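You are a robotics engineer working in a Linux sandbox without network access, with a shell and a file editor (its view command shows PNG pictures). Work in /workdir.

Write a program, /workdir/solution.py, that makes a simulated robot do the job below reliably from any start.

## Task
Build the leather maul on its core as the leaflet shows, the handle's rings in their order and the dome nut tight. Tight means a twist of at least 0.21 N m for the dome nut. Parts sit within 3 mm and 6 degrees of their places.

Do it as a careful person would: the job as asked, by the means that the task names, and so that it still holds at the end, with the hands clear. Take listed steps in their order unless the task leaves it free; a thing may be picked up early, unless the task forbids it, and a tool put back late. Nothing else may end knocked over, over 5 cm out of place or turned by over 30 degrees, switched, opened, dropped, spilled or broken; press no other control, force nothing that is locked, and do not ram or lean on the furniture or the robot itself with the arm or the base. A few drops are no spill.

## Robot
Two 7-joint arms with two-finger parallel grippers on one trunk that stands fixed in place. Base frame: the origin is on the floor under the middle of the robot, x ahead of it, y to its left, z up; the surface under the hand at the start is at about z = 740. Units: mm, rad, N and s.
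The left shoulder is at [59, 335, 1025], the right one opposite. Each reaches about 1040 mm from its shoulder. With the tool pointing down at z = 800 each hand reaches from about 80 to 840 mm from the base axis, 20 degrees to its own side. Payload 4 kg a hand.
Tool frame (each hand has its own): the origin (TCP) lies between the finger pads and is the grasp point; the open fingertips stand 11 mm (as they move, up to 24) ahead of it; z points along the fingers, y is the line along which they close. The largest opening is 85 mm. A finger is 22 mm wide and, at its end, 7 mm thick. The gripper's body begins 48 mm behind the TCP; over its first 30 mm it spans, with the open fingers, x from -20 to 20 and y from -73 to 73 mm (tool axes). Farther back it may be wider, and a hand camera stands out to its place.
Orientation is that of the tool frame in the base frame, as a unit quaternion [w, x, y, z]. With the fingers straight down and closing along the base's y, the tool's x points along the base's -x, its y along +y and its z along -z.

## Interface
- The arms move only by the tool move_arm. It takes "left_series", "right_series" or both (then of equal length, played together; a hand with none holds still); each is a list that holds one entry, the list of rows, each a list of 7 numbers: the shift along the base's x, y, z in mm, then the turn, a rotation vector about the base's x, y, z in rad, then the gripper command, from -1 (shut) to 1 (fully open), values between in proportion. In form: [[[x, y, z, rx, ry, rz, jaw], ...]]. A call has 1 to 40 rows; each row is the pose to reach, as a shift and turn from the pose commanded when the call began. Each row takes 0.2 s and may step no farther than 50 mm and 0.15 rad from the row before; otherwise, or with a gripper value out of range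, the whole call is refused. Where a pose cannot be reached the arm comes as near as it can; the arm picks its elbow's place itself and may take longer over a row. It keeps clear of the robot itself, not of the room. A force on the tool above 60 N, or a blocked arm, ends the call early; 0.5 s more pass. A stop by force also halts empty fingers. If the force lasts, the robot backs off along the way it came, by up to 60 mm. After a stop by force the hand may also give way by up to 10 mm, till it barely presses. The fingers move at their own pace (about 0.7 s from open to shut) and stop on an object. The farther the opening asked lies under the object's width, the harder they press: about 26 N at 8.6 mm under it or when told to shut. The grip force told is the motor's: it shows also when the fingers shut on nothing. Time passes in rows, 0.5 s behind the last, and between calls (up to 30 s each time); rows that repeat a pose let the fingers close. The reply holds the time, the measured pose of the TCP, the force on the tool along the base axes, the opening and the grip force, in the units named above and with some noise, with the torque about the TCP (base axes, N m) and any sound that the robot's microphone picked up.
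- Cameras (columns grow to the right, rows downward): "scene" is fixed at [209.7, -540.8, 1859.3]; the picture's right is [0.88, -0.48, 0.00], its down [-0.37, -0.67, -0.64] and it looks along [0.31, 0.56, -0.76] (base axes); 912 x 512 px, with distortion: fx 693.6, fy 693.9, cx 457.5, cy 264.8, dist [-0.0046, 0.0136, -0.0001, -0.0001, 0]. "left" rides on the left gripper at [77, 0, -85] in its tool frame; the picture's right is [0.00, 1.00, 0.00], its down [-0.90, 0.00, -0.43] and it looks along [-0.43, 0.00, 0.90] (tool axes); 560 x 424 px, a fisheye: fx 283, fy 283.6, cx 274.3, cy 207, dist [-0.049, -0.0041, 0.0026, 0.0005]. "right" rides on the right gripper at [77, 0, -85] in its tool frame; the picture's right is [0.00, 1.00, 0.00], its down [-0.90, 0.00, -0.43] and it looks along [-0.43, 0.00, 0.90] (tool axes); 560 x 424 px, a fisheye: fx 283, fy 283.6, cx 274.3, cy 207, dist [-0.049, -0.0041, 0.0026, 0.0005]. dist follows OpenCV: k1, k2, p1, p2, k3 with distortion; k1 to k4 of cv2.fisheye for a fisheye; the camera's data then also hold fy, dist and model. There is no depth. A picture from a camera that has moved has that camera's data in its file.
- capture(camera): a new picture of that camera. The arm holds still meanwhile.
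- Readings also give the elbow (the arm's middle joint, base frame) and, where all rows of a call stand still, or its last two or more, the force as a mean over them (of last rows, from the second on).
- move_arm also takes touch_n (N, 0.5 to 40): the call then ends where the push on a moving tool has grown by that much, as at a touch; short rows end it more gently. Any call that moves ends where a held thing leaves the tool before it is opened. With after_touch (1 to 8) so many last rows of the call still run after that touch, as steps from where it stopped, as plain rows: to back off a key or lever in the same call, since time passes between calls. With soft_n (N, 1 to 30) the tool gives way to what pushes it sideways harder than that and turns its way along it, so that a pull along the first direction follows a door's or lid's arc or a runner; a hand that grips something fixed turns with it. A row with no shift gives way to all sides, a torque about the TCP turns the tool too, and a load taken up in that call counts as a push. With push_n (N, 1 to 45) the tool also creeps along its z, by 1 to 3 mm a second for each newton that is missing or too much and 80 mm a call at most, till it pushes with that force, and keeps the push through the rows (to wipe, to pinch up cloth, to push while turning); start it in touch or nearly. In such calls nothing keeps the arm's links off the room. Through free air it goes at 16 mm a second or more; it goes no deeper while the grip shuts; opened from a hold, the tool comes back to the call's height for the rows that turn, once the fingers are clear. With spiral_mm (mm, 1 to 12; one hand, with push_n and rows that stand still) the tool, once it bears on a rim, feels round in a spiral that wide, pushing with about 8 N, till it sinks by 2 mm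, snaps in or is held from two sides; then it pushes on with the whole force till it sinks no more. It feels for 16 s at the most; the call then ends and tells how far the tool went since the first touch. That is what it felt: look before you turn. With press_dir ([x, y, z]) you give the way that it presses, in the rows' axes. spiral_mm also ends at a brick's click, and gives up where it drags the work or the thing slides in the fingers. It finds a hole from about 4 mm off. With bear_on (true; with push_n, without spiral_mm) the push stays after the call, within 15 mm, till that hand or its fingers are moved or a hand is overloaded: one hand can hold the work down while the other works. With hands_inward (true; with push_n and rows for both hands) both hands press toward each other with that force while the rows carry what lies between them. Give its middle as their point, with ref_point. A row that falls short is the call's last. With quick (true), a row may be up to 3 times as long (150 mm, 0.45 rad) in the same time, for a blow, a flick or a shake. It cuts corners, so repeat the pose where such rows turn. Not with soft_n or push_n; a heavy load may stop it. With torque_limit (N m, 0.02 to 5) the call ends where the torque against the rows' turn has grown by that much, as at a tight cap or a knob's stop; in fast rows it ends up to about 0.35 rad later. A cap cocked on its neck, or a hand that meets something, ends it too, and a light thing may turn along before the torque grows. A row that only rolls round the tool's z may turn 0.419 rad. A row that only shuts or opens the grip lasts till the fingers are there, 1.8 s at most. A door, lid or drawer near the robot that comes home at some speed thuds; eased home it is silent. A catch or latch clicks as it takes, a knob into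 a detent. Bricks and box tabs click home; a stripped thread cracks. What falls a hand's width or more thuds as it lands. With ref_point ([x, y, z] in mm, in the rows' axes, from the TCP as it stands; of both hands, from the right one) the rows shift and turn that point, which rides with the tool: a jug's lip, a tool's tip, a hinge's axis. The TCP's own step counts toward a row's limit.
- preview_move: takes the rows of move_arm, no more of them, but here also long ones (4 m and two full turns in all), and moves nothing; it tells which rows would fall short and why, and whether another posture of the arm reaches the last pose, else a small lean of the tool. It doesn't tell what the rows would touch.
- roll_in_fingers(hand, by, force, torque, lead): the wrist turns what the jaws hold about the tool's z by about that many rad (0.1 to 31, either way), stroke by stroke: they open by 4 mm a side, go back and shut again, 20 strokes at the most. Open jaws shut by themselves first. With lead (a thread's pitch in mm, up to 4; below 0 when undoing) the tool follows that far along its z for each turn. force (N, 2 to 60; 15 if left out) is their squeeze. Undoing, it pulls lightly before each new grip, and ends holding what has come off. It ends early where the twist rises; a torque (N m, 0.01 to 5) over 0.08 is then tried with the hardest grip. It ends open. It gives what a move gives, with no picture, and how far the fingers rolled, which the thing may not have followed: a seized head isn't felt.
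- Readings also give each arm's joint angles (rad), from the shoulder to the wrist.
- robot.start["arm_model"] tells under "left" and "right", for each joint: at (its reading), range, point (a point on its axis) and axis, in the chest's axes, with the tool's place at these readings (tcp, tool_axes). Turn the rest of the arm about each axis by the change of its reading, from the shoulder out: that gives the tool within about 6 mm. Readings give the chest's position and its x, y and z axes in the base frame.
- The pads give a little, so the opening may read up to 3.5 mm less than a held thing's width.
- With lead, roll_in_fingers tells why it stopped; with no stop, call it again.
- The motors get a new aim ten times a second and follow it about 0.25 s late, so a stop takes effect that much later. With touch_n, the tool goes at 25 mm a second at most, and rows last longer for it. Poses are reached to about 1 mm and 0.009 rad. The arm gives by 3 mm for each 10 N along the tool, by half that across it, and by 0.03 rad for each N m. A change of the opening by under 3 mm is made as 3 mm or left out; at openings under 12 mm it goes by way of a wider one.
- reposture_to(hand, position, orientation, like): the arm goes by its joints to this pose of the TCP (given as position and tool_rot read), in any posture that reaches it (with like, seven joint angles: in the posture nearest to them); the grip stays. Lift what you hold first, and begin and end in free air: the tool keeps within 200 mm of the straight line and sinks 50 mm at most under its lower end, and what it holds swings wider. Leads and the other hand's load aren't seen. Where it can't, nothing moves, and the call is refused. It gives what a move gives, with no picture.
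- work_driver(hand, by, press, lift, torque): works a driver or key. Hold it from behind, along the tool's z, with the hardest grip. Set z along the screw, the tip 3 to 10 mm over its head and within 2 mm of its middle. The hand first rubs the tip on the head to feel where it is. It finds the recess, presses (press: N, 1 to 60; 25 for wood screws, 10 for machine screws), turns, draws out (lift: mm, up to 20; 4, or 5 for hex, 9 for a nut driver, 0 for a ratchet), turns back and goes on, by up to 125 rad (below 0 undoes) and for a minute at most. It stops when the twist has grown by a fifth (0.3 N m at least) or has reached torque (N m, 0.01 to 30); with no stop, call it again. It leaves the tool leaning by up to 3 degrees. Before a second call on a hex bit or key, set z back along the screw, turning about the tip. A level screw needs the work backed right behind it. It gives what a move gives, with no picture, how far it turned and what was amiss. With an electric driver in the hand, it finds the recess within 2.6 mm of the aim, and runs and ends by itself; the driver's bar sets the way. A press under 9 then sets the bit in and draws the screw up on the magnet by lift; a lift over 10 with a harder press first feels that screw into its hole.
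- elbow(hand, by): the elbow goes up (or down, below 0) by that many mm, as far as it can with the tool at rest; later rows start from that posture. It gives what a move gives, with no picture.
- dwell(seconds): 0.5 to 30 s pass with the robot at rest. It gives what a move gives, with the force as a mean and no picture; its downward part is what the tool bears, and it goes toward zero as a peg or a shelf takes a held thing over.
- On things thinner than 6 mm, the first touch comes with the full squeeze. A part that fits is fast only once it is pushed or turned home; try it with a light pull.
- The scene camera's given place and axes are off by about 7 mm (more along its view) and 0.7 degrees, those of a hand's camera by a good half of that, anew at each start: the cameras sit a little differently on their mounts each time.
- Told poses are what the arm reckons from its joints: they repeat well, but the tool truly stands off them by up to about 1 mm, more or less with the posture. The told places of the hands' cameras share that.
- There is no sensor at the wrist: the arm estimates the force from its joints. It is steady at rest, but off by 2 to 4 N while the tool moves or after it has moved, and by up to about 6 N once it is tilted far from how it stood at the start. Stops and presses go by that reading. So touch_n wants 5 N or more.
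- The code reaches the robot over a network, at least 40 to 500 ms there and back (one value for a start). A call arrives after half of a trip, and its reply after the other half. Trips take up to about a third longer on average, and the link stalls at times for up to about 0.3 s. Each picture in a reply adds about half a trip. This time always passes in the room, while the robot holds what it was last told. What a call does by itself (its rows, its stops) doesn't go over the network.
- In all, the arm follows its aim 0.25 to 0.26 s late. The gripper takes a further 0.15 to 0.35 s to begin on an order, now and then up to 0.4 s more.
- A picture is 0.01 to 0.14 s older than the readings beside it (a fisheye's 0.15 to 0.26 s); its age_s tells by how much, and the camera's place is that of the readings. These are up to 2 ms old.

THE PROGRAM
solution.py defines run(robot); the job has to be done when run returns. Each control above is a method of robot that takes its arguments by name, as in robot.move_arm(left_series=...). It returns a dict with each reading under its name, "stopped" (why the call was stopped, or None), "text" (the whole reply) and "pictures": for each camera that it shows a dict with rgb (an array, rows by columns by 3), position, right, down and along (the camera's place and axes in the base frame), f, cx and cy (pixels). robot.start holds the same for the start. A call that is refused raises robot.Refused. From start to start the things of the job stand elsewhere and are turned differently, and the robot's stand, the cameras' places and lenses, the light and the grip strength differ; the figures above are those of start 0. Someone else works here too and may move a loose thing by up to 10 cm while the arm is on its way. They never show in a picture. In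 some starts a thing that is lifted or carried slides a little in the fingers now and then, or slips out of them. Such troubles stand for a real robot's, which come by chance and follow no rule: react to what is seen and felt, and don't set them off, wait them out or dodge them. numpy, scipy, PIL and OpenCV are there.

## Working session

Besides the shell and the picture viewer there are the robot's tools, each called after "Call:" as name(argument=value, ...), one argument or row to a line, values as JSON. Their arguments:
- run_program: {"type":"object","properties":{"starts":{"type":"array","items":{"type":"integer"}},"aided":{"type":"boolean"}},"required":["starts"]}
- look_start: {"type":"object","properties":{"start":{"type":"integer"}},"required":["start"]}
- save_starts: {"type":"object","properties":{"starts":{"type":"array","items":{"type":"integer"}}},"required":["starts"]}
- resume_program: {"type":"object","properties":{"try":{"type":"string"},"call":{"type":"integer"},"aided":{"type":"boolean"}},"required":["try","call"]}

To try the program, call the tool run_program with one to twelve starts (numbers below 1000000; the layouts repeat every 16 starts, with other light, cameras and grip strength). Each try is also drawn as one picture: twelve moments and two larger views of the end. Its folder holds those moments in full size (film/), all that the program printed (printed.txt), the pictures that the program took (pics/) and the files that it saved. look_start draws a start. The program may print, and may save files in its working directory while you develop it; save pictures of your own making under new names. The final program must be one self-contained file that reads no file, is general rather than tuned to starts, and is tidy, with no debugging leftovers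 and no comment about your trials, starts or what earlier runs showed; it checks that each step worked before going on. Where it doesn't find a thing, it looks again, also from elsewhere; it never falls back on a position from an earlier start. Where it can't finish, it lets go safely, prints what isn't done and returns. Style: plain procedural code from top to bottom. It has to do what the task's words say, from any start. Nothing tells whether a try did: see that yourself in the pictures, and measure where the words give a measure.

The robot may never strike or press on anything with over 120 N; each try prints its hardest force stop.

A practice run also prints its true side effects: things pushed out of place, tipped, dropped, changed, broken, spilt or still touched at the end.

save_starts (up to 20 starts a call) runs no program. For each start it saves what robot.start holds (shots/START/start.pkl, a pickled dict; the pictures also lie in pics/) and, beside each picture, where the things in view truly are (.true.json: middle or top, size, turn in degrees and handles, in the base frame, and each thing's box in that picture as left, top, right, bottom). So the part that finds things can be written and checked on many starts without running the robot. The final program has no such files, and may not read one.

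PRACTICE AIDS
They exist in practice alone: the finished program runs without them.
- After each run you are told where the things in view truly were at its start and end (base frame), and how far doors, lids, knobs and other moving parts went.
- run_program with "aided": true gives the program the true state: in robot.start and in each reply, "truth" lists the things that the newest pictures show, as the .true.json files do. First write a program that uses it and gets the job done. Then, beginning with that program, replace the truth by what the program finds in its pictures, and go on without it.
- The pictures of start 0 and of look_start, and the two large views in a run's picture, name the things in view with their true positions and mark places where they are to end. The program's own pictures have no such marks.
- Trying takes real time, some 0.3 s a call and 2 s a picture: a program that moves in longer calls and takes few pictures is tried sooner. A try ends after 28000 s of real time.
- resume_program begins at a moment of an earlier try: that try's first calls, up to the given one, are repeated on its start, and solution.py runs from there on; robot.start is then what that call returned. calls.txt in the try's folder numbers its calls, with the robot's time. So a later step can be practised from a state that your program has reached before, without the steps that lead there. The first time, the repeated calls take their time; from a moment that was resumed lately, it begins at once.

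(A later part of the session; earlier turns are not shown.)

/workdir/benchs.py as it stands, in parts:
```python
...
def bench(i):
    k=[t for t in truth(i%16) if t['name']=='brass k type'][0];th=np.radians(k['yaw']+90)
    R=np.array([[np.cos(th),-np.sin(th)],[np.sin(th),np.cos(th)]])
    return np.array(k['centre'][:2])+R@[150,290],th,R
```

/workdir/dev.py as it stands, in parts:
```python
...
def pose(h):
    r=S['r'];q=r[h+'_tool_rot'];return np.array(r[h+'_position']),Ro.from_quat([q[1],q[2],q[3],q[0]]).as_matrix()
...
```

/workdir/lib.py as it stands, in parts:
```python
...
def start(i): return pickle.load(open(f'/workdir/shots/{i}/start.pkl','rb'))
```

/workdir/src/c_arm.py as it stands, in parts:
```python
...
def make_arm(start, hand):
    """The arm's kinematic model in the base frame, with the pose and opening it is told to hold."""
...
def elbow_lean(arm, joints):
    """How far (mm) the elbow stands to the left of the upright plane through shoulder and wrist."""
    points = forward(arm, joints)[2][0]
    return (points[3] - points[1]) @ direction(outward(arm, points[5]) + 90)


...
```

```bash
cd /workdir && cat src/c_arm.py src/survey_dev.py
```

```text
# ---------------------------------------------------------------- the arm and the hand

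def tool_axes(heading, lean):
    """The tool's axes as columns; works on arrays of headings and leans."""
    heading, lean = np.broadcast_arrays(np.radians(heading), np.radians(lean))
    c, s = np.cos(heading), np.sin(heading)
    x = np.stack([np.cos(lean) * c, np.cos(lean) * s, np.sin(lean)], -1)
    y = np.stack([s, -c, 0 * c], -1)
    return np.stack([x, y, np.cross(x, y)], -1)


def fingertip_reach(gap):
    """How far the fingertips stand ahead of the TCP at this opening."""
    return np.sqrt(57.15 ** 2 - (gap / 2 - 4.9) ** 2) - 32.0


def hand_spheres(gap):
    """Spheres (x, y, z, radius in the tool frame) that cover the hand."""
    tip, pad = fingertip_reach(gap), gap / 2
    spheres = []
    for side in (-1, 1):
        spheres += [(x, side * (pad + 3.5), tip - 3.5, 4) for x in (-8, -4, 0, 4, 8)]
        spheres += [(x, side * (pad + 6.5), tip - z, 7) for x in (-5, 5) for z in (12, 21, 30, 39)]
        low, high = np.array([pad + 21, tip - 50]), np.array([58 + gap / 17, -64])
        for y, z in (low, (low + high) / 2, high, (pad + 4, -32), (30, -62)):
            spheres += [(x, side * y, z, 12) for x in (-9, 9)]
    spheres += [(0, 0, -66, 20), (0, 0, -88, 24), (-43, 0, -96, 21), (-43, 0, -112, 21),
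                (52, 0, -116, 10), (82, 0, -101, 25)]
    spheres += [(0, 0, z, 44) for z in (-122, -150, -180, -210, -240, -270)]
    spheres += [(64, y, -158, 22) for y in (-28, 0, 28)]
    return np.array(spheres, float)


def make_arm(start, hand):
    """The arm's kinematic model in the base frame, with the pose and opening it is told to hold."""
    model = start["arm_model"][hand]
    chest, chest_axes = np.array(start["chest position"]), np.array(start["chest axes"]).T
    axes = np.array(model["axis"]) @ chest_axes.T
    arm = Record(hand=hand, at=np.array(model["at"]), limits=np.array(model["range"]),
                 points=np.array(model["point"]) @ chest_axes.T + chest,
                 axes=axes / np.linalg.norm(axes, axis=1, keepdims=True),
                 tcp=chest_axes @ model["tcp"] + chest,
                 tool=chest_axes @ np.array(model["tool_axes"]).T, gap=85.0)
    take_reading(arm, start)
    # Headings are counted so that the last joint is in the middle of its range when the
    # hand's camera faces away from the shoulder.
    roll = np.degrees(arm.axes[6, 2] * arm.at[6])
    arm.pose = np.array([*arm.position, outward(arm, arm.position) + roll, 0.0])
    adopt_reading(arm)
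    return arm


def outward(arm, point):
    """The heading from the arm's shoulder to a point."""
    return np.degrees(np.arctan2(point[1] - arm.points[0, 1], point[0] - arm.points[0, 0]))


def take_reading(arm, reply):
    w, x, y, z = reply[arm.hand + "_tool_rot"]
    arm.position = np.array(reply[arm.hand + "_position"])
    arm.rotation = Rotation.from_quat([x, y, z, w]).as_matrix()
    arm.joints = np.array(reply[arm.hand + "_joint angles"])
    arm.opening = reply[arm.hand + "_finger_gap"]


def adopt_reading(arm):
    """Take the measured pose for the commanded one."""
    heading = np.degrees(np.arctan2(arm.rotation[0, 1], -arm.rotation[1, 1]))
    heading += 360 * round((arm.pose[3] - heading) / 360)
    lean = np.degrees(np.arctan2(arm.rotation[2, 0], -arm.rotation[2, 2]))
    arm.pose = np.array([*arm.position, heading, lean])
    arm.told_rotation = arm.rotation


def forward(arm, joints):
    """TCP, tool axes, joint points and joint axes for rows of joint angles."""
    turn = np.tile(np.eye(3), (len(joints), 1, 1))
    shift = np.zeros((len(joints), 3))
    points, axes = [], []
    for point, axis, change in zip(arm.points, arm.axes, (joints - arm.at).T):
        points.append(turn @ point + shift)
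        axes.append(turn @ axis)
        turn = turn @ Rotation.from_rotvec(change[:, None] * axis).as_matrix()
        shift = points[-1] - turn @ point
    return turn @ arm.tcp + shift, turn @ arm.tool, np.stack(points, 1), np.stack(axes, 1)


def follow(arm, joints, poses, swivel=0.0):
    """Joint angles after a short step to the poses, by least joint motion, and the miss in mm.

    A swivel (rad) also swings the elbow round the line from shoulder to wrist."""
    wanted = tool_axes(poses[:, 3], poses[:, 4])
    for attempt in range(4):
        tcp, tool, points, axes = forward(arm, joints)
        twist = Rotation.from_matrix(wanted @ tool.transpose(0, 2, 1)).as_rotvec()
        miss = np.hstack([(poses[:, :3] - tcp) / 300, twist])
        if attempt == 3:
            return joints, 300 * np.linalg.norm(miss, axis=1)
        rates = np.concatenate([np.cross(axes, poses[:, None, :3] - points) / 300, axes], 2)
        square = rates.transpose(0, 2, 1) @ rates + 1e-3 * np.eye(6)
        change = (rates @ np.linalg.solve(square, miss[..., None]))[..., 0]
        if swivel and attempt == 0:
            idle = np.linalg.svd(rates)[0][:, :, 6]
            change += swivel * idle * np.sign(idle[:, :1] * arm.axes[0, 2])
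        joints = joints + np.clip(change, -0.4, 0.4)


def arm_spheres(arm, joints, gap):
    """Centres and radii of spheres that cover the arm and its hand, for rows of joint angles."""
    tcp, tool, points, _ = forward(arm, joints)
    hand = hand_spheres(gap)
    shoulder, elbow, wrist = points[:, 1], points[:, 3], points[:, 5]
    links = [shoulder + (elbow - shoulder) * t for t in (0.4, 0.7, 1.0)]
    links += [elbow + (wrist - elbow) * t for t in (0.25, 0.5, 0.75, 1.0)]
    centres = np.concatenate([tcp[:, None] + hand[:, :3] @ tool.transpose(0, 2, 1),
                              np.stack(links, 1)], 1)
    return centres, np.r_[hand[:, 3], 70, 75, 80, 70, 60, 60, 60]


# ---------------------------------------------------------------- keeping clear

def on_bench(job, points):
    """Back, left and up from the foot of the core."""
    offset = points - [job.core[0], job.core[1], job.top]
    return offset @ direction(job.heading), offset @ direction(job.heading + 90), offset[..., 2]


def bench_point(job, back, left, up=0.0):
    foot = np.array([job.core[0], job.core[1], job.top])
    return foot + back * direction(job.heading) + left * direction(job.heading + 90) + up * UP


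def outside(*distances):
    """Distance from the body that lies where all these signed distances are negative."""
    distances = np.stack(np.broadcast_arrays(*distances))
    return np.linalg.norm(np.maximum(distances, 0), axis=0) + np.minimum(distances.max(0), 0)


def clearance(job, centres, radii, spare=None):
    """The least room round the spheres (last axis), leaving the part `spare` out of account."""
    back, left, up = on_bench(job, centres)
    foot, slant = job.leaflet
    behind = (back - foot) * np.cos(np.radians(slant)) + left * np.sin(np.radians(slant))
    fixed = [WALL - 8 - left,
             outside(0.34 * up - 0.94 * behind + 0.0, up - 300, -left - 250) - 8,
             outside(0.34 * up - 0.94 * (back - 135), up - 300, left + 270) - 5,
             outside(up - 26, left + 275),
             outside(abs(back) - 41, abs(left) - 51, up - 12),
             outside(abs(back - 15) - 46, abs(left) - 31, up - FLANGE_HEIGHT),
             np.where(radii > 10, outside(up, FRONT_EDGE - back), 1e3)]
    axis = np.hypot(back, left)
    fixed.append(outside(axis - 5, up - TIP_HEIGHT))
    height = FLANGE_HEIGHT
    for kind in job.built:
        height += SIZE[kind][1]
        fixed.append(outside(axis - SIZE[kind][0], up - height))
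    for part in job.parts:
        if part is not spare:
            apart = np.linalg.norm(centres[..., :2] - part.place[:2], axis=-1)
            fixed.append(outside(apart - SIZE[part.kind][0], up - SIZE[part.kind][1]))
    for centre, radius in zip(*job.idle_arm):
        fixed.append(np.linalg.norm(centres - centre, axis=-1) - radius - 20)
    return (np.min(fixed, axis=0) - radii).min(-1)


def rehearse(job, arm, routes, gap, spare=None):
    """Play routes (route, waypoint, pose) on the model from where the arm stands.

    Gives for each route the least clearance and the least margin to a joint's end (rad), which
    is negative where the arm would fall short."""
    routes = np.asarray(routes, float)
    joints = np.tile(arm.joints, (len(routes), 1))
    last = np.tile(arm.pose, (len(routes), 1))
    room, margin = np.full(len(routes), 1e3), np.full(len(routes), 1e3)
    for goal in routes.transpose(1, 0, 2):
        count = int(np.ceil((abs(goal - last) / [40, 40, 40, 12, 8]).max())) + 1
        for t in np.linspace(0, 1, count + 1)[1:]:
            joints, miss = follow(arm, joints, last + (goal - last) * t)
            to_end = np.minimum(joints - arm.limits[:, 0], arm.limits[:, 1] - joints).min(1)
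            margin = np.minimum(margin, np.where(miss < 2, to_end, -1))
            room = np.minimum(room, clearance(job, *arm_spheres(arm, joints, gap), spare))
        last = goal
    return room, margin


# ---------------------------------------------------------------- moving

def send(job, arm, rows, **options):
    reply = job.robot.move_arm(**{arm.hand + "_series": [np.asarray(rows, float).tolist()]}, **options)
    take_reading(arm, reply)
    return reply


def jaw(gap):
    return float(np.clip(gap / 42.6 - 1, -1, 1))


def move(job, pose, gap=None, step=40.0, hold=1, arm=None, **options):
    """Go straight to a pose, by `step` mm a row at most.  Gives the reason for a stop, or None."""
    arm = arm or job.arm
    arm.gap = arm.gap if gap is None else gap
    pose = np.array(pose, float)
    while True:
        way = pose - arm.pose
        count = int(np.ceil(max(np.linalg.norm(way[:3]) / step, np.hypot(*way[3:]) / 7, 1)))
        shares = np.minimum(np.arange(1, count + hold + 1) / count, 1)[:40]
        poses = arm.pose + shares[:, None] * way
        wanted = tool_axes(poses[:, 3], poses[:, 4])
        turns = Rotation.from_matrix(wanted @ arm.told_rotation.T).as_rotvec()
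        rows = np.c_[poses[:, :3] - arm.pose[:3], turns, np.full(len(poses), jaw(arm.gap))]
        stopped = send(job, arm, rows, **options)["stopped"]
        if stopped and "row's line" in stopped:
            share = (arm.position - arm.pose[:3]) @ way[:3] / max(way[:3] @ way[:3], 1e-6)
            arm.pose = arm.pose + np.clip(share, 0, 1) * way
        else:
            arm.pose = poses[-1]
        arm.told_rotation = tool_axes(*arm.pose[3:])
        twist = Rotation.from_matrix(arm.rotation @ arm.told_rotation.T).magnitude()
        astray = np.linalg.norm(arm.position - arm.pose[:3]) > 1.2 or twist > 0.01
        if astray or (stopped and "measured one" in stopped):
            adopt_reading(arm)
        if stopped or shares[-1] == 1:
            return stopped


def raised(pose, by):
    return np.array(pose, float) + [0, 0, by, 0, 0]


def at_height(pose, z):
    return np.array([pose[0], pose[1], z, pose[3], pose[4]])


def route_to(job, pose, height):
    """Up to the travelling height, across, and down to the pose."""
    height = max(height, pose[2])
    return [at_height(job.arm.pose, max(height, job.arm.pose[2])), at_height(pose, height), pose]


def travel(job, route):
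    """Follow a route through free air."""
    for pose in route:
        if abs(pose - job.arm.pose).max() > 0.01:
            stopped = move(job, pose)
            if stopped or np.linalg.norm(job.arm.position - pose[:3]) > 10:
                raise Trouble(f"the arm did not get through ({stopped or 'out of reach'})")


def elbow_lean(arm, joints):
    """How far (mm) the elbow stands to the left of the upright plane through shoulder and wrist."""
    points = forward(arm, joints)[2][0]
    return (points[3] - points[1]) @ direction(outward(arm, points[5]) + 90)


def set_elbow(job):
    """Bring the elbow up and a little away from the wall, if it has strayed from there."""
    arm = job.arm
    joints = arm.joints[None]
    if abs(elbow_lean(arm, joints) - ELBOW_LEAN) < 20:
        return
    for _ in range(60):
        wrong = elbow_lean(arm, joints) - ELBOW_LEAN
        tries = [follow(arm, joints, arm.pose[None], swivel)[0] for swivel in (-0.03, 0.03)]
        best = min(tries, key=lambda tried: abs(elbow_lean(arm, tried) - ELBOW_LEAN))
        if abs(elbow_lean(arm, best) - ELBOW_LEAN) >= abs(wrong):
            break
        joints = best
    x, y, z, w = Rotation.from_matrix(tool_axes(*arm.pose[3:])).as_quat().tolist()
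    try:
        reply = job.robot.reposture_to(hand=arm.hand, position=arm.pose[:3].tolist(),
                                       orientation=[w, x, y, z], like=joints[0].tolist())
    except job.robot.Refused:
        return
    take_reading(arm, reply)
    adopt_reading(arm)


def park(job, arm):
    """Draw the idle arm back to where it is farthest from the work."""
    shoulder, now = arm.points[0], outward(arm, arm.position)
    poses = [[*(shoulder + 340 * direction(way))[:2], 1150, arm.pose[3] + way - now, 0]
             for way in np.arange(-60, 61, 10)]
    room, margin = rehearse(job, arm, np.array(poses)[:, None], arm.gap)
    other = job.arm.points[0]
    lane = np.linspace(other, bench_point(job, -100, -200), 8)[:, :2]
    apart = np.linalg.norm(np.array(poses)[:, None, :2] - lane, axis=2).min(1)
    best = np.argmax(np.minimum(apart, 450) + np.minimum(room, 60) * 10 - 1e4 * (margin < 0.01))
    move(job, poses[best], arm=arm)
    centres, radii = arm_spheres(arm, arm.joints[None], arm.gap)
    job.idle_arm = (centres[0, radii > 20], radii[radii > 20])
import pickle
np.set_printoptions(precision=2,suppress=True,linewidth=200)
LOG=[]
def snap(job,tag):
    r=job.robot.capture(camera=job.arm.hand)
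    LOG.append(dict(tag=tag,picture=r['pictures'][job.arm.hand],truth=r.get('truth'),position=job.arm.position,rotation=job.arm.rotation,pose=job.arm.pose,joints=job.arm.joints,gap=job.arm.gap))
def run(robot):
    job=Record(robot=robot,top=BENCH_TOP,built=[],parts=[],idle_arm=([],[]),leaflet=(200,0))
    vs=[make_view(p) for p in robot.start['pictures'].values()]
    p,h,sh=find_mat(vs,(500,0),700,np.arange(-90,90,3),8)
    p,h,sh=find_mat(vs,p,30,h+np.arange(-4,4.1,.5),3)
    job.core=(p-MAT_MIDDLE*direction(h))[:2];job.heading=h
    arms=sorted((make_arm(robot.start,hand) for hand in ('left','right')),key=lambda a:np.linalg.norm(a.points[0,:2]-job.core))
    job.arm=arms[0]
    park(job,arms[1]);print('parked',arms[1].pose,arms[1].position,arms[1].joints)
    print('elbow',elbow_lean(job.arm,job.arm.joints[None]))
    first=True
    for back,left,up,turn,lean in [(-110,90,290,0,24),(-110,-110,290,-25,24),(50,-100,280,0,24),(50,100,280,25,24),(0,0,255,0,24),(-30,0,255,0,24),(0,30,255,0,24),(0,0,265,0,0),(0,0,265,90,0),(0,0,265,-90,0)]:
        q=bench_point(job,back,left,up);pose=np.array([*q,outward(job.arm,q)+turn,lean])
        route=route_to(job,pose,0)
        ro,ma=rehearse(job,job.arm,[route],85)
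        if ro[0]>10 and ma[0]>0.01:
            travel(job,route)
            if first: set_elbow(job);first=False
            snap(job,'survey')
        print(pose,ro,ma,job.arm.position-pose[:3],job.arm.joints,'elbow',round(elbow_lean(job.arm,job.arm.joints[None])))
    pickle.dump(dict(log=LOG,core=job.core,heading=h,hand=job.arm.hand),open('log.pkl','wb'))
```

```bash
cd /workdir && cat lib.py cal0.py m2.py benchs.py dev.py
```

```text
import numpy as np, cv2, pickle
from scipy.spatial.transform import Rotation as Ro
np.set_printoptions(precision=2,suppress=True,linewidth=200)
def axes(c): return np.array([c['right'],c['down'],c['along']],float).T
def proj(c,P):
    q=(np.asarray(P,float)-c['position'])@axes(c)
    x,y,z=q[...,0],q[...,1],q[...,2];d=c['dist']
    if c['model']=='fisheye':
        r=np.hypot(x,y)+1e-12;t=np.arctan2(r,z);t2=t*t
        s=t*(1+t2*(d[0]+t2*(d[1]+t2*(d[2]+t2*d[3]))))/r
        u,v=x*s,y*s
    else:
        x=x/z;y=y/z;r2=x*x+y*y;k=1+r2*(d[0]+r2*(d[1]+r2*d[4]))
        u=x*k+2*d[2]*x*y+d[3]*(r2+2*x*x);v=y*k+d[2]*(r2+2*y*y)+2*d[3]*x*y
    return np.stack([c['f']*u+c['cx'],c['fy']*v+c['cy']],-1)
def ray(c,uv):
    uv=np.asarray(uv,float);x=(uv[...,0]-c['cx'])/c['f'];y=(uv[...,1]-c['cy'])/c['fy'];d=c['dist']
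    if c['model']=='fisheye':
        r=np.hypot(x,y)+1e-12;t=r.copy()
        for _ in range(10):
            t2=t*t;t=r/(1+t2*(d[0]+t2*(d[1]+t2*(d[2]+t2*d[3]))))
        q=np.stack([x/r*np.sin(t),y/r*np.sin(t),np.cos(t)],-1)
    else:
        a,b=x,y
        for _ in range(8):
            r2=a*a+b*b;k=1+r2*(d[0]+r2*(d[1]+r2*d[4]));a=x/k;b=y/k
        q=np.stack([a,b,np.ones_like(a)],-1);q/=np.linalg.norm(q,axis=-1,keepdims=True)
    return q@axes(c).T
def onz(c,uv,z):
    r=ray(c,uv);return c['position']+r*((z-c['position'][2])/r[...,2:3])
def start(i): return pickle.load(open(f'/workdir/shots/{i}/start.pkl','rb'))
from lib import *; from m2 import *
from scipy.optimize import least_squares
def samp(c,P):
    uv=proj(c,P).astype(np.float32)
    return cv2.remap(c['rgb'].astype(np.float32),uv[...,0],uv[...,1],cv2.INTER_CUBIC)
def fitc(c,C,r,span):
    C=np.array(C,float);a=np.linspace(0,2*np.pi,64,endpoint=False);D=np.stack([np.cos(a),np.sin(a),0*a],-1)
    for sp in (span,2,1.5):
        t=np.linspace(-sp,sp,41);col=samp(c,C+D[:,None]*(r+t)[None,:,None])
        col=cv2.GaussianBlur(col,(0,0),sigmaX=1.5,sigmaY=0.01)
        g=np.linalg.norm(np.gradient(col,axis=1),axis=2);k=g[:,1:-1].argmax(1)+1;o=t[k]
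        A=np.c_[D[:,:2],np.ones(64)];w=np.ones(64)
        for it in range(12):
            x=np.linalg.lstsq(A*w[:,None],o*w,rcond=None)[0];e=o-A@x;w=1/np.sqrt(1+(e/0.3)**2)
        C[:2]+=x[:2];dr=x[2]
    return C,r+dr,np.mean(abs(e)<0.5)
def corr(c,m):
    A=axes(c);d=dict(c);d['position']=c['position']+A@m[:3];A=A@Ro.from_rotvec(m[3:6]).as_matrix()
    d['right'],d['down'],d['along']=A.T
    if len(m)>6: d['f']=c['f']*(1+m[6]);d['fy']=c['fy']*(1+m[6])
    return d
if __name__=='__main__':
  s=pickle.load(open('runs/004_start0/shots.pkl','rb'))
  T=[t for t in s[0][3] if 'type' not in t['name'] and 'nut' not in t['name']]
  X=np.array([[*t['centre'][:2],t['foot_top_z'][1]] for t in T]);Rr=[t['size'][0]/2 for t in T]
  m=np.zeros(7)
  for it in range(3):
    obs=[]
    for k,x in enumerate(s[:15]):
        c=corr(x[1],m)
        for j in range(len(X)):
            v=X[j]-c['position']
            if -v[2]/np.linalg.norm(v)<0.75: continue
            C,r,q=fitc(c,X[j],Rr[j],7 if it==0 else 3)
            if q>0.7 and abs(r-Rr[j])<0.8: obs.append((k,j,proj(c,C),r-Rr[j],q))
    def res(p):
        cs=[corr(x[1],p[:7]) for x in s[:15]];Y=p[7:].reshape(-1,3)
        return np.concatenate([proj(cs[k],Y[j])-u for k,j,u,_,_ in obs]+[0.01*(Y-X).ravel()])
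    r=least_squares(res,np.r_[m,X.ravel()],loss='soft_l1',f_scale=0.3,x_scale='jac');m=r.x[:7];X=r.x[7:].reshape(-1,3)
    print(len(obs),m[:3],np.degrees(m[3:6]),m[6]*100,'rms',np.std(r.fun),np.median(abs(r.fun)))
  for j,t in enumerate(T): print(t['name'],X[j]-[*t['centre'][:2],t['foot_top_z'][1]],sum(o[1]==j for o in obs),np.mean([o[3] for o in obs if o[1]==j]))
  pickle.dump(m,open('m0.pkl','wb'))
  for name,C,r0,ks in (('flange',[638,180,770],20,[2,3,4,5,6,7,8,9,10,11]),('tip',[638,180,960],4,[2,3,4,5,6,7,8,9,12])):
    ims=[]
    for k in ks:
        c=corr(s[k][1],m);w=30 if name=='flange' else 15
        g=np.linspace(-w,w,300);P=np.stack([C[0]-g[:,None]+0*g,C[1]-g+0*g[:,None],np.full((300,300),C[2])],-1)
        im=np.clip(samp(c,P),0,255).astype(np.uint8);cv2.circle(im,(150,150),int(r0*150/w),(255,0,0));ims.append(im)
    mont(ims,5,out=f'v/{name}.png')
  mont([np.array(Image.open(f'v/{n}.png')) for n in ('flange','tip')],1)
import sys,glob,numpy as np,cv2
from PIL import Image
def mont(ims,cols,out='v/a.png',sc=1):
    h=max(i.shape[0] for i in ims);w=max(i.shape[1] for i in ims)
    rows=(len(ims)+cols-1)//cols;M=np.zeros((rows*h,cols*w,3),np.uint8)
    for k,i in enumerate(ims):
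        if i.ndim==2:i=np.dstack([i]*3)
        M[k//cols*h:k//cols*h+i.shape[0],k%cols*w:k%cols*w+i.shape[1]]=i
    if sc!=1:M=cv2.resize(M,None,fx=sc,fy=sc,interpolation=cv2.INTER_CUBIC if sc>1 else cv2.INTER_AREA)
    Image.fromarray(M).save('/workdir/'+out)
if __name__=='__main__':
    mont([np.array(Image.open(f).convert('RGB')) for f in sys.argv[3:]],int(sys.argv[1]),sc=float(sys.argv[2]))
import json,numpy as np
def truth(i):
    d={}
    for c in ['scene','left','right']:
        for t in json.load(open(f'/workdir/shots/{i}/pics/000_{c}.true.json'))['things']:
            d[(t['name'],tuple(t['centre']))]=t
    return list(d.values())
def bench(i):
    k=[t for t in truth(i%16) if t['name']=='brass k type'][0];th=np.radians(k['yaw']+90)
    R=np.array([[np.cos(th),-np.sin(th)],[np.sin(th),np.cos(th)]])
    return np.array(k['centre'][:2])+R@[150,290],th,R
import numpy as np, cv2, pickle, time
from scipy.spatial.transform import Rotation as Ro
np.set_printoptions(precision=2,suppress=True,linewidth=200)
DOWN=np.diag([-1.,1,-1])
def Rz(a): return Ro.from_rotvec([0,0,np.radians(a)]).as_matrix()
def Ry(a): return Ro.from_rotvec([0,np.radians(a),0]).as_matrix()
def Rx(a): return Ro.from_rotvec([np.radians(a),0,0]).as_matrix()
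S={}
def pose(h):
    r=S['r'];q=r[h+'_tool_rot'];return np.array(r[h+'_position']),Ro.from_quat([q[1],q[2],q[3],q[0]]).as_matrix()
def go(robot,h,p,R,jaw=1,step=40,hold=1,**kw):
    p0,R0=pose(h);d=np.array(p,float)-p0;w=Ro.from_matrix(R@R0.T).as_rotvec()
    n=int(max(1,np.ceil(np.linalg.norm(d)/step),np.ceil(np.linalg.norm(w)/0.13)))
    rows=[[*map(float,d*min(1,(i+1)/n)),*map(float,w*min(1,(i+1)/n)),float(jaw)] for i in range(n+hold)]
    r=robot.move_arm(**{h+'_series':[rows]},**kw);S['r']=r
    p1,R1=pose(h)
    print('go',h,np.array(p),'err',p1-p,np.degrees(Ro.from_matrix(R1@R.T).as_rotvec()),'stop',r['stopped'],'F',r[h+'_contact_force'],'gap',r[h+'_finger_gap'],'t',r['time'],'J',r[h+'_joint angles'],'elb',r[h+'_elbow'])
    return r
SH=[]
def shot(robot,c):
    r=robot.capture(camera=c);SH.append((c,r));pickle.dump(SH,open('shots.pkl','wb'));return r
def aim(psi,a):
    psi,a=np.radians(psi),np.radians(a);c,s=np.cos(psi),np.sin(psi)
    return np.array([[np.cos(a)*c,np.cos(a)*s,np.sin(a)],[s,-c,0],[np.sin(a)*c,np.sin(a)*s,-np.cos(a)]]).T
def hd(R):
    return np.degrees(np.arctan2(R[0,1],-R[1,1])),np.degrees(np.arcsin(R[2,0]))
def go2(robot,h,p,psi0,psi,a,jaw=1,step=40,hold=1,**kw):
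    p0,R0=pose(h);d=np.array(p,float)-p0;ps,a0=hd(R0);ps+=360*round((psi0-ps)/360)
    n=int(max(1,np.ceil(np.linalg.norm(d)/step),np.ceil(np.hypot(psi-ps,a-a0)/7.5)))
    rows=[]
    for i in range(n+hold):
        t=min(1,(i+1)/n)
        rows.append([*map(float,d*t),*map(float,Ro.from_matrix(aim(ps+(psi-ps)*t,a0+(a-a0)*t)@R0.T).as_rotvec()),float(jaw)])
    r=robot.move_arm(**{h+'_series':[rows]},**kw);S['r']=r
    p1,R1=pose(h)
    print('go',h,np.array(p),psi,a,'err',p1-p,np.degrees(Ro.from_matrix(R1@aim(psi,a).T).as_rotvec()),'stop',r['stopped'],'F',r[h+'_contact_force'],'gap',r[h+'_finger_gap'],'t',r['time'],'J',r[h+'_joint angles'],'elb',r[h+'_elbow'])
    return r
def shot(robot,c):
    r=robot.capture(camera=c);SH.append((c,r['pictures'][c],{k:v for k,v in S['r'].items() if k!='pictures'},r.get('truth')));pickle.dump(SH,open('shots.pkl','wb'));return r
def quat(R):
    q=Ro.from_matrix(R).as_quat();return [float(q[3]),*map(float,q[:3])]
def tipz(gap): return 11+np.sqrt(57.15**2-(gap/2-4.9)**2)-43.0
def jaw(g): return g/42.6-1
def tcp(xy,zlow,psi,a,dia,d=5):
    R=aim(psi,a);corner=np.array([xy[0]-d*np.cos(np.radians(psi)),xy[1]-d*np.sin(np.radians(psi)),zlow])
    return corner-R@[-11,0,tipz(dia)]
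C={}
def mv(robot,p,psi,a,jw,step=40,hold=1,h='left',quiet=False,**kw):
    """tracks the commanded pose"""
    p=np.array(p,float)
    while True:
        if h not in C:
            p0,R0=pose(h);ps,a0=hd(R0);C[h]=(p0,ps+360*round((C.get('psi',180)-ps)/360),a0)
        p0,ps,a0=C[h];R0=aim(ps,a0);d=p-p0
        n=int(max(1,np.ceil(np.linalg.norm(d)/step),np.ceil(np.hypot(psi-ps,a-a0)/7.5)))
        ts=[min(1,(i+1)/n) for i in range(n+hold)][:40]
        rows=[[*map(float,d*t),*map(float,Ro.from_matrix(aim(ps+(psi-ps)*t,a0+(a-a0)*t)@R0.T).as_rotvec()),float(jw)] for t in ts]
        r=robot.move_arm(**{h+'_series':[rows]},**kw);S['r']=r;t=ts[-1]
        C[h]=(p0+d*t,ps+(psi-ps)*t,a0+(a-a0)*t);C['psi']=C[h][1]
        if r['stopped']:
            q=pose(h)[0];u=d/np.linalg.norm(d);C[h]=(p0+u*((q-p0)@u),psi,a)
        if r['stopped'] or t==1: break
    p1,R1=pose(h)
    if not quiet: print('mv',p,psi,a,'err',p1-p,np.degrees(Ro.from_matrix(R1@aim(psi,a).T).as_rotvec()),'stop',(r['stopped'] or '')[:60],'F',r[h+'_contact_force'],'gap',r[h+'_finger_gap'],'t',r['time'])
    return r
```

View /workdir/start0/pics/000_scene.png

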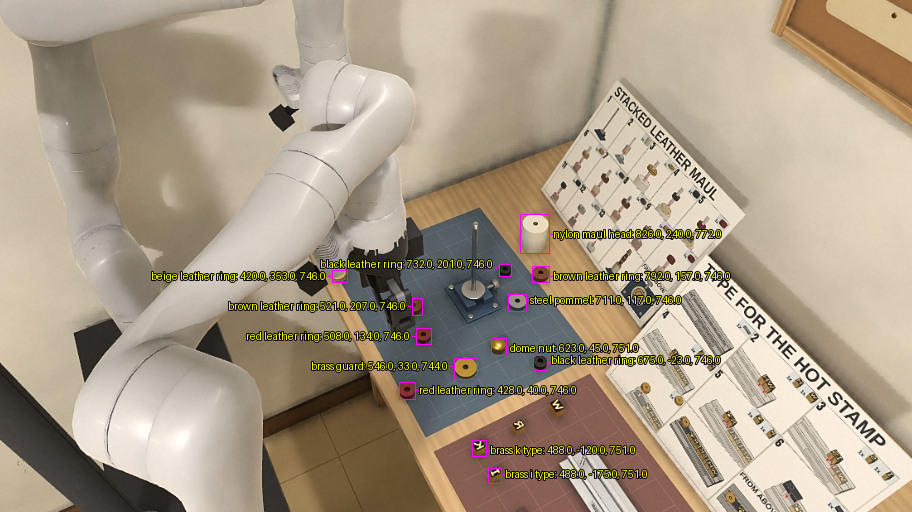

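```bash
cd /workdir && cat > t2.py <<'E'
from lib import *; from benchs import *
import importlib,sys
exec(open('src/a_head.py').read()+open('src/b_camera.py').read()+open('src/c_arm.py').read())
for i in list(range(32))+[47,63,79,95]:
    s=start(i);c,th,R=bench(i)
    print(i,c.round(),round(np.degrees(th)))
    for h in ('left','right'):
        a=make_arm(s,h)
        print('    ',h,a.pose.round(),a.joints,'elb',s[h+'_elbow'],round(elbow_lean(a,a.joints[None])))
print(start(0)['arm_model'])
E
python t2.py; ls runs/009_start15 runs/009_start15/pics
```

```text
0 [638. 170.] 0
     left [ 451.  302. 1108. -180.    0.] [-0.2   0.21 -0.34  1.44  0.07  1.51  3.  ] elb [142.1, 352.9, 1437.1] 23
     right [ 372.  -52. 1162.  180.   -0.] [ 0.75  0.25  0.04  1.19 -0.01  1.7   2.43] elb [141.1, -262.1, 1431.9] 3
1 [588. 170.] 0
     left [ 414.  353. 1139.  180.   -0.] [ 1.09  0.24  1.48  1.49 -0.24  1.62 -2.76] elb [119.1, 242.0, 1432.2] -94
     right [ 376.    2. 1064.  180.    0.] [ 0.81  0.36  0.01  1.36 -0.01  1.42  2.34] elb [165.0, -226.9, 1419.1] 1
2 [588. 220.] 0
     left [ 315.  443. 1158.  180.    0.] [-0.92 -0.08 -0.44  1.57 -0.03  1.65 -2.67] elb [33.0, 305.2, 1443.8] -17
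     right [ 372.   58. 1172.  180.   -0.] [ 0.9   0.48  0.03  0.82 -0.01  1.84  2.26] elb [184.2, -180.9, 1398.0] 2
3 [588. 320.] 0
     left [ 363.  537. 1090.  180.    0.] [-0.21  0.13  0.46  1.59 -0.06  1.44 -2.47] elb [114.9, 348.1, 1442.1] -21
     right [ 376.    7. 1128.  180.    0.] [ 0.84  0.36  0.04  1.15 -0.02  1.63  2.34] elb [163.1, -223.1, 1419.1] 4
4 [588. 170.] 0
     left [ 488.  391. 1086.  180.   -0.] [ 0.16  0.29  0.43  1.4  -0.12  1.47 -2.88] elb [183.0, 316.0, 1427.0] -37
     right [ 371.  -63. 1159.  180.    0.] [ 0.7   0.23 -0.    1.23  0.    1.68  2.44] elb [138.2, -271.1, 1433.9] 0
5 [638. 170.] 0
     left [ 478.  404. 1103.  180.    0.] [ 0.13  0.27  0.43  1.37 -0.12  1.52 -2.85] elb [175.9, 319.8, 1429.0] -35
     right [ 455.  -71. 1064.  180.   -0.] [ 0.4   0.41 -0.28  1.3   0.11  1.44  2.47] elb [213.9, -271.1, 1412.0] -30
6 [638. 170.] 0
     left [ 377.  391. 1194.  180.    0.] [ 1.16  0.26  1.79  1.38 -0.26  1.81 -2.57] elb [116.9, 230.1, 1429.9] -110
     right [ 375.  -33. 1064.  180.    0.] [ 0.67  0.3  -0.11  1.44  0.03  1.4   2.35] elb [161.1, -256.9, 1427.1] -10
7 [688. 220.] 0
     left [ 443.  314. 1107. -180.   -0.] [ 2.17 -0.45  1.64  1.51  0.46  1.59  2.63] elb [170.9, 471.2, 1406.1] 148
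     right [ 374.  -39. 1131.  180.    0.] [ 0.73  0.28 -0.02  1.26  0.    1.6   2.39] elb [149.2, -258.0, 1430.1] -2
8 [638. 170.] 0
     left [ 342.  307. 1177. -180.    0.] [ 0.66 -0.09  0.52  1.52  0.05  1.71  3.  ] elb [35.0, 357.1, 1443.9] 21
     right [ 369.  -71. 1166.  180.    0.] [0.69 0.22 0.   1.22 0.   1.7  2.45] elb [133.8, -275.1, 1435.1] 0
9 [538. 220.] 0
     left [ 405.  456. 1123.  180.    0.] [ 0.03  0.12  0.45  1.49 -0.05  1.54 -2.72] elb [115.1, 334.0, 1441.9] -20
     right [ 374.  -36. 1122.  180.    0.] [ 0.75  0.28  0.01  1.28 -0.    1.58  2.4 ] elb [148.1, -254.0, 1429.0] 0
10 [538. 320.] 0
     left [ 384.  546. 1122.  180.   -0.] [-0.17  0.18  0.54  1.43 -0.09  1.55 -2.44] elb [138.0, 349.0, 1438.0] -32
     right [ 455.   66. 1095.  180.    0.] [ 0.81  0.63  0.07  0.82 -0.04  1.7   2.38] elb [232.9, -153.8, 1365.0] 7
11 [538. 320.] 0
     left [ 332.  502. 1103.  180.    0.] [-0.42  0.02  0.15  1.66 -0.    1.47 -2.57] elb [65.9, 339.1, 1444.9] -1
     right [ 372.   51. 1126.  180.    0.] [ 0.92  0.44  0.07  1.03 -0.03  1.67  2.28] elb [173.1, -190.0, 1404.9] 7
12 [638. 170.] 0
     left [ 422.  342. 1108.  180.   -0.] [ 0.9   0.17  1.13  1.56 -0.16  1.51 -2.9 ] elb [115.8, 275.0, 1438.0] -60
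     right [ 372.  -59. 1158.  180.    0.] [0.71 0.24 0.   1.22 0.   1.68 2.43] elb [139.9, -268.0, 1433.0] 0
13 [638. 220.] 0
     left [ 478.  470. 1094.  180.    0.] [ 0.04  0.32  0.54  1.35 -0.16  1.51 -2.66] elb [197.0, 329.9, 1423.1] -48
     right [ 376.   -8. 1102.  180.    0.] [ 0.8   0.33  0.01  1.28 -0.    1.53  2.35] elb [160.0, -236.0, 1423.0] 0
14 [538. 170.] 0
     left [ 350.  415. 1194.  180.   -0.] [-0.29 -0.02  0.01  1.4  -0.    1.76 -2.85] elb [52.0, 332.9, 1446.0] 0
     right [ 376.  -15. 1090.  180.    0.] [ 0.79  0.32  0.01  1.33 -0.    1.49  2.36] elb [157.0, -240.1, 1424.0] 1
15 [ 677. -366.] -45
     left [ 458.  -47. 1149. -180.   -0.] [ 0.74  0.63 -0.04  0.64  0.03  1.87  2.37] elb [246.1, 167.0, 1365.0] 4
     right [ 414. -485. 1121. -180.   -0.] [ 0.25  0.2   0.85  1.45 -0.15  1.56 -2.55] elb [148.9, -316.2, 1436.1] 53
16 [638. 170.] 0
     left [ 420.  345. 1118.  180.   -0.] [ 0.98  0.19  1.26  1.54 -0.18  1.54 -2.86] elb [116.2, 264.0, 1437.0] -71
     right [ 376.  -20. 1064.  180.    0.] [ 0.75  0.32 -0.03  1.41  0.01  1.41  2.36] elb [160.9, -243.1, 1424.0] -3
17 [588. 170.] 0
     left [ 416.  350. 1141.  180.    0.] [ 0.14  0.1   0.23  1.46 -0.02  1.59 -3.05] elb [101.9, 329.0, 1443.1] -8
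     right [ 375.  -30. 1104.  180.    0.] [ 0.76  0.29  0.    1.32 -0.    1.53  2.38] elb [151.9, -250.1, 1427.8] 0
18 [588. 220.] 0
     left [ 324.  437. 1193.  180.    0.] [-0.54 -0.05 -0.14  1.44 -0.01  1.76 -2.74] elb [37.0, 323.2, 1445.0] -3
     right [ 376.    1. 1064.  180.    0.] [ 0.8   0.36 -0.    1.36  0.    1.42  2.33] elb [165.8, -228.0, 1419.0] -1
19 [588. 320.] 0
     left [ 437.  450. 1110.  180.    0.] [ 0.6   0.36  1.32  1.46 -0.35  1.59 -2.44] elb [192.9, 252.1, 1417.0] -118
     right [ 455.   67. 1063.  180.    0.] [ 0.78  0.62 -0.01  0.93  0.01  1.59  2.35] elb [238.0, -160.2, 1366.0] -2
20 [588. 170.] 0
     left [ 430.  332. 1104.  180.    0.] [ 0.96  0.24  1.25  1.55 -0.22  1.51 -2.86] elb [126.9, 250.0, 1433.0] -84
     right [ 377.   -9. 1115.  180.    0.] [ 0.8   0.33  0.02  1.23 -0.01  1.58  2.35] elb [158.9, -236.0, 1423.0] 1
21 [638. 170.] 0
     left [ 395.  373. 1163.  180.   -0.] [-2.19 -0.3  -1.59  1.4  -0.3   1.73 -2.6 ] elb [124.9, 217.1, 1425.1] -118
     right [ 373.  -51. 1181.  180.   -0.] [ 0.74  0.27  0.02  1.12 -0.    1.76  2.42] elb [144.9, -260.2, 1430.9] 1
22 [638. 170.] 0
     left [ 421.  344. 1134.  180.   -0.] [ 1.09  0.37  1.63  1.49 -0.37  1.67 -2.63] elb [143.8, 196.0, 1414.9] -139
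     right [ 376.   20. 1111.  180.    0.] [ 0.86  0.38  0.04  1.18 -0.02  1.59  2.32] elb [166.0, -215.0, 1415.0] 4
23 [688. 220.] 0
     left [ 413.  424. 1084.  180.    0.] [ 0.46  0.15  0.86  1.62 -0.12  1.42 -2.73] elb [125.0, 306.1, 1440.2] -44
     right [ 375.  -31. 1064.  180.    0.] [ 0.69  0.3  -0.09  1.44  0.03  1.4   2.36] elb [161.0, -254.1, 1425.9] -9
24 [638. 170.] 0
     left [ 475.  409. 1105.  180.   -0.] [ 0.55  0.37  1.11  1.39 -0.33  1.58 -2.61] elb [201.0, 255.0, 1414.2] -104
     right [ 451.  -89. 1089.  180.   -0.] [ 0.31  0.38 -0.38  1.27  0.14  1.51  2.47] elb [209.0, -288.8, 1416.1] -38
25 [538. 220.] 0
     left [ 406.  429. 1133.  180.    0.] [ 0.76  0.2   1.3   1.49 -0.19  1.59 -2.62] elb [130.0, 277.1, 1435.8] -73
     right [ 376.   -6. 1122.  180.    0.] [ 0.8   0.33  0.01  1.21 -0.    1.6   2.35] elb [160.2, -234.9, 1422.0] 0
26 [538. 320.] 0
     left [ 405.  557. 1112.  180.   -0.] [-0.14  0.25  0.61  1.39 -0.14  1.54 -2.41] elb [167.0, 351.1, 1430.8] -46
     right [ 373.   47. 1101.  180.    0.] [ 0.9   0.43  0.05  1.13 -0.02  1.58  2.28] elb [172.9, -195.9, 1407.1] 5
27 [538. 320.] 0
     left [ 364.  404. 1177.  180.    0.] [-0.23  0.    0.02  1.44  0.    1.7  -2.9 ] elb [59.8, 335.0, 1446.1] 0
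     right [ 371.   63. 1130.  180.    0.] [ 0.89  0.47 -0.01  0.98  0.    1.7   2.24] elb [182.9, -185.9, 1401.1] -1
28 [638. 170.] 0
     left [ 380.  258. 1142. -180.    0.] [ 0.08  0.04 -0.15  1.51  0.01  1.59  2.92] elb [75.0, 333.9, 1444.8] 2
     right [ 375.  -40. 1115.  180.   -0.] [0.74 0.27 0.01 1.32 0.   1.55 2.4 ] elb [147.2, -257.1, 1430.1] 0
29 [638. 220.] 0
     left [ 351.  415. 1160.  180.    0.] [-0.3  -0.03 -0.01  1.52  0.    1.65 -2.85] elb [48.1, 332.0, 1445.1] 0
     right [ 376.   17. 1064.  180.   -0.] [0.83 0.38 0.   1.32 0.   1.44 2.32] elb [169.9, -217.2, 1415.1] 0
30 [538. 170.] 0
     left [ 260.  273. 1108. -180.    0.] [ 0.72 -0.28  0.3   1.88  0.08  1.53  2.71] elb [-23.0, 409.9, 1429.0] 49
     right [ 376.   -6. 1064.  180.    0.] [0.8  0.35 0.   1.38 0.   1.42 2.35] elb [163.1, -232.0, 1420.9] 0
31 [ 677. -366.] -45
     left [ 540.  -57. 1087. -180.    0.] [ 0.67  0.85 -0.02  0.41  0.02  1.88  2.46] elb [312.0, 137.0, 1300.9] 2
     right [ 404. -480. 1093. -180.   -0.] [ 0.13  0.16  0.65  1.56 -0.1   1.45 -2.61] elb [131.0, -328.1, 1439.8] 35
47 [ 677. -366.] -45
     left [ 544.    3. 1064. -180.   -0.] [ 0.49  0.71 -0.27  0.78  0.17  1.66  2.46] elb [304.2, 204.9, 1344.1] 28
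     right [ 472. -521. 1091. -180.    0.] [ 0.1   0.4   0.84  1.32 -0.29  1.55 -2.43] elb [229.0, -320.9, 1410.1] 84
63 [ 677. -366.] -45
     left [ 460.    4. 1154. -180.   -0.] [ 0.52  0.55 -0.38  0.8   0.2   1.81  2.35] elb [251.1, 227.0, 1385.0] 35
     right [ 323. -437. 1194. -180.    0.] [-0.48 -0.06 -0.08  1.44 -0.01  1.76 -2.74] elb [35.8, -323.0, 1444.9] 2
79 [ 677. -366.] -45
     left [ 541.  -56. 1064. -180.   -0.] [ 0.63  0.83 -0.18  0.55  0.13  1.77  2.42] elb [313.0, 153.1, 1310.0] 15
     right [ 380. -499. 1160. -180.   -0.] [ 0.03  0.12  0.61  1.39 -0.07  1.66 -2.57] elb [112.8, -335.1, 1441.9] 25
95 [ 677. -366.] -45
     left [ 543.  -25. 1063. -180.    0.] [ 0.6   0.76 -0.1   0.68  0.07  1.7   2.48] elb [302.1, 171.9, 1330.9] 11
     right [ 418. -467. 1103. -180.    0.] [ 0.47  0.24  1.1   1.52 -0.22  1.51 -2.52] elb [159.0, -289.0, 1431.9] 77
{'left': {'at': [-0.20246, 0.20769, -0.34453, 1.43763, 0.06999, 1.50919, 3.00197], 'range': [[-3.05433, 3.05433], [-2.19911, 2.19911], [-3.05433, 3.05433], [0.03491, 2.53073], [-3.05433, 3.05433], [-2.04204, 2.04204], [-3.05433, 3.05433]], 'point': [[60.0, 330.0, -128.4], [58.9, 335.3, 0.0], [100.1, 350.2, 205.9], [141.8, 352.7, 412.2], [346.9, 317.4, 399.6], [451.6, 302.5, 393.0], [451.4, 302.4, 225.5]], 'axis': [[0.0, 0.0, -1.0], [-0.2011, 0.9796, 0.0], [0.202, 0.0415, 0.9785], [0.1345, 0.9885, -0.0696], [0.9884, -0.1388, -0.0624], [0.1391, 0.9903, 0.0001], [-0.0008, 0.0002, -1.0]], 'slides': [False, False, False, False, False, False, False], 'tcp': [451.3, 302.4, 83.5], 'tool_axes': [[-1.0, 0.0, 0.0008], [0.0, 1.0, 0.0002], [-0.0008, 0.0002, -1.0]]}, 'right': {'at': [0.75276, 0.25377, 0.04049, 1.19241, -0.00925, 1.69506, 2.42705], 'range': [[-3.05433, 3.05433], [-2.19911, 2.19911], [-3.05433, 3.05433], [0.03491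, 2.53073], [-3.05433, 3.05433], [-2.04204, 2.04204], [-3.05433, 3.05433]], 'point': [[60.0, -330.0, -128.4], [63.7, -333.9, 0.0], [106.6, -302.5, 203.6], [141.0, -261.5, 407.2], [293.0, -121.2, 433.1], [372.2, -52.1, 446.3], [372.3, -52.1, 278.8]], 'axis': [[0.0, 0.0, 1.0], [-0.6837, 0.7298, 0.0], [-0.1832, -0.1716, -0.968], [-0.6545, 0.756, -0.0102], [-0.7494, -0.6504, -0.1244], [-0.6554, 0.7553, -0.0009], [-0.001, 0.0004, 1.0]], 'slides': [False, False, False, False, False, False, False], 'tcp': [372.4, -52.1, 136.8], 'tool_axes': [[-1.0, -0.0002, -0.001], [-0.0002, 1.0, -0.0004], [0.001, -0.0004, -1.0]]}}
runs/009_start15:
calls.txt
film
film.png
log.pkl
pics
printed.txt
solution.py

runs/009_start15/pics:
000_left.json
000_left.png
000_right.json
000_right.png
000_scene.json
000_scene.png
005_right.json
005_right.png
008_right.json
008_right.png
011_right.json
011_right.png
013_right.json
013_right.png
015_right.json
015_right.png
018_right.json
018_right.png
020_right.json
020_right.png
023_right.json
023_right.png
026_right.json
026_right.png
029_right.json
029_right.png
```

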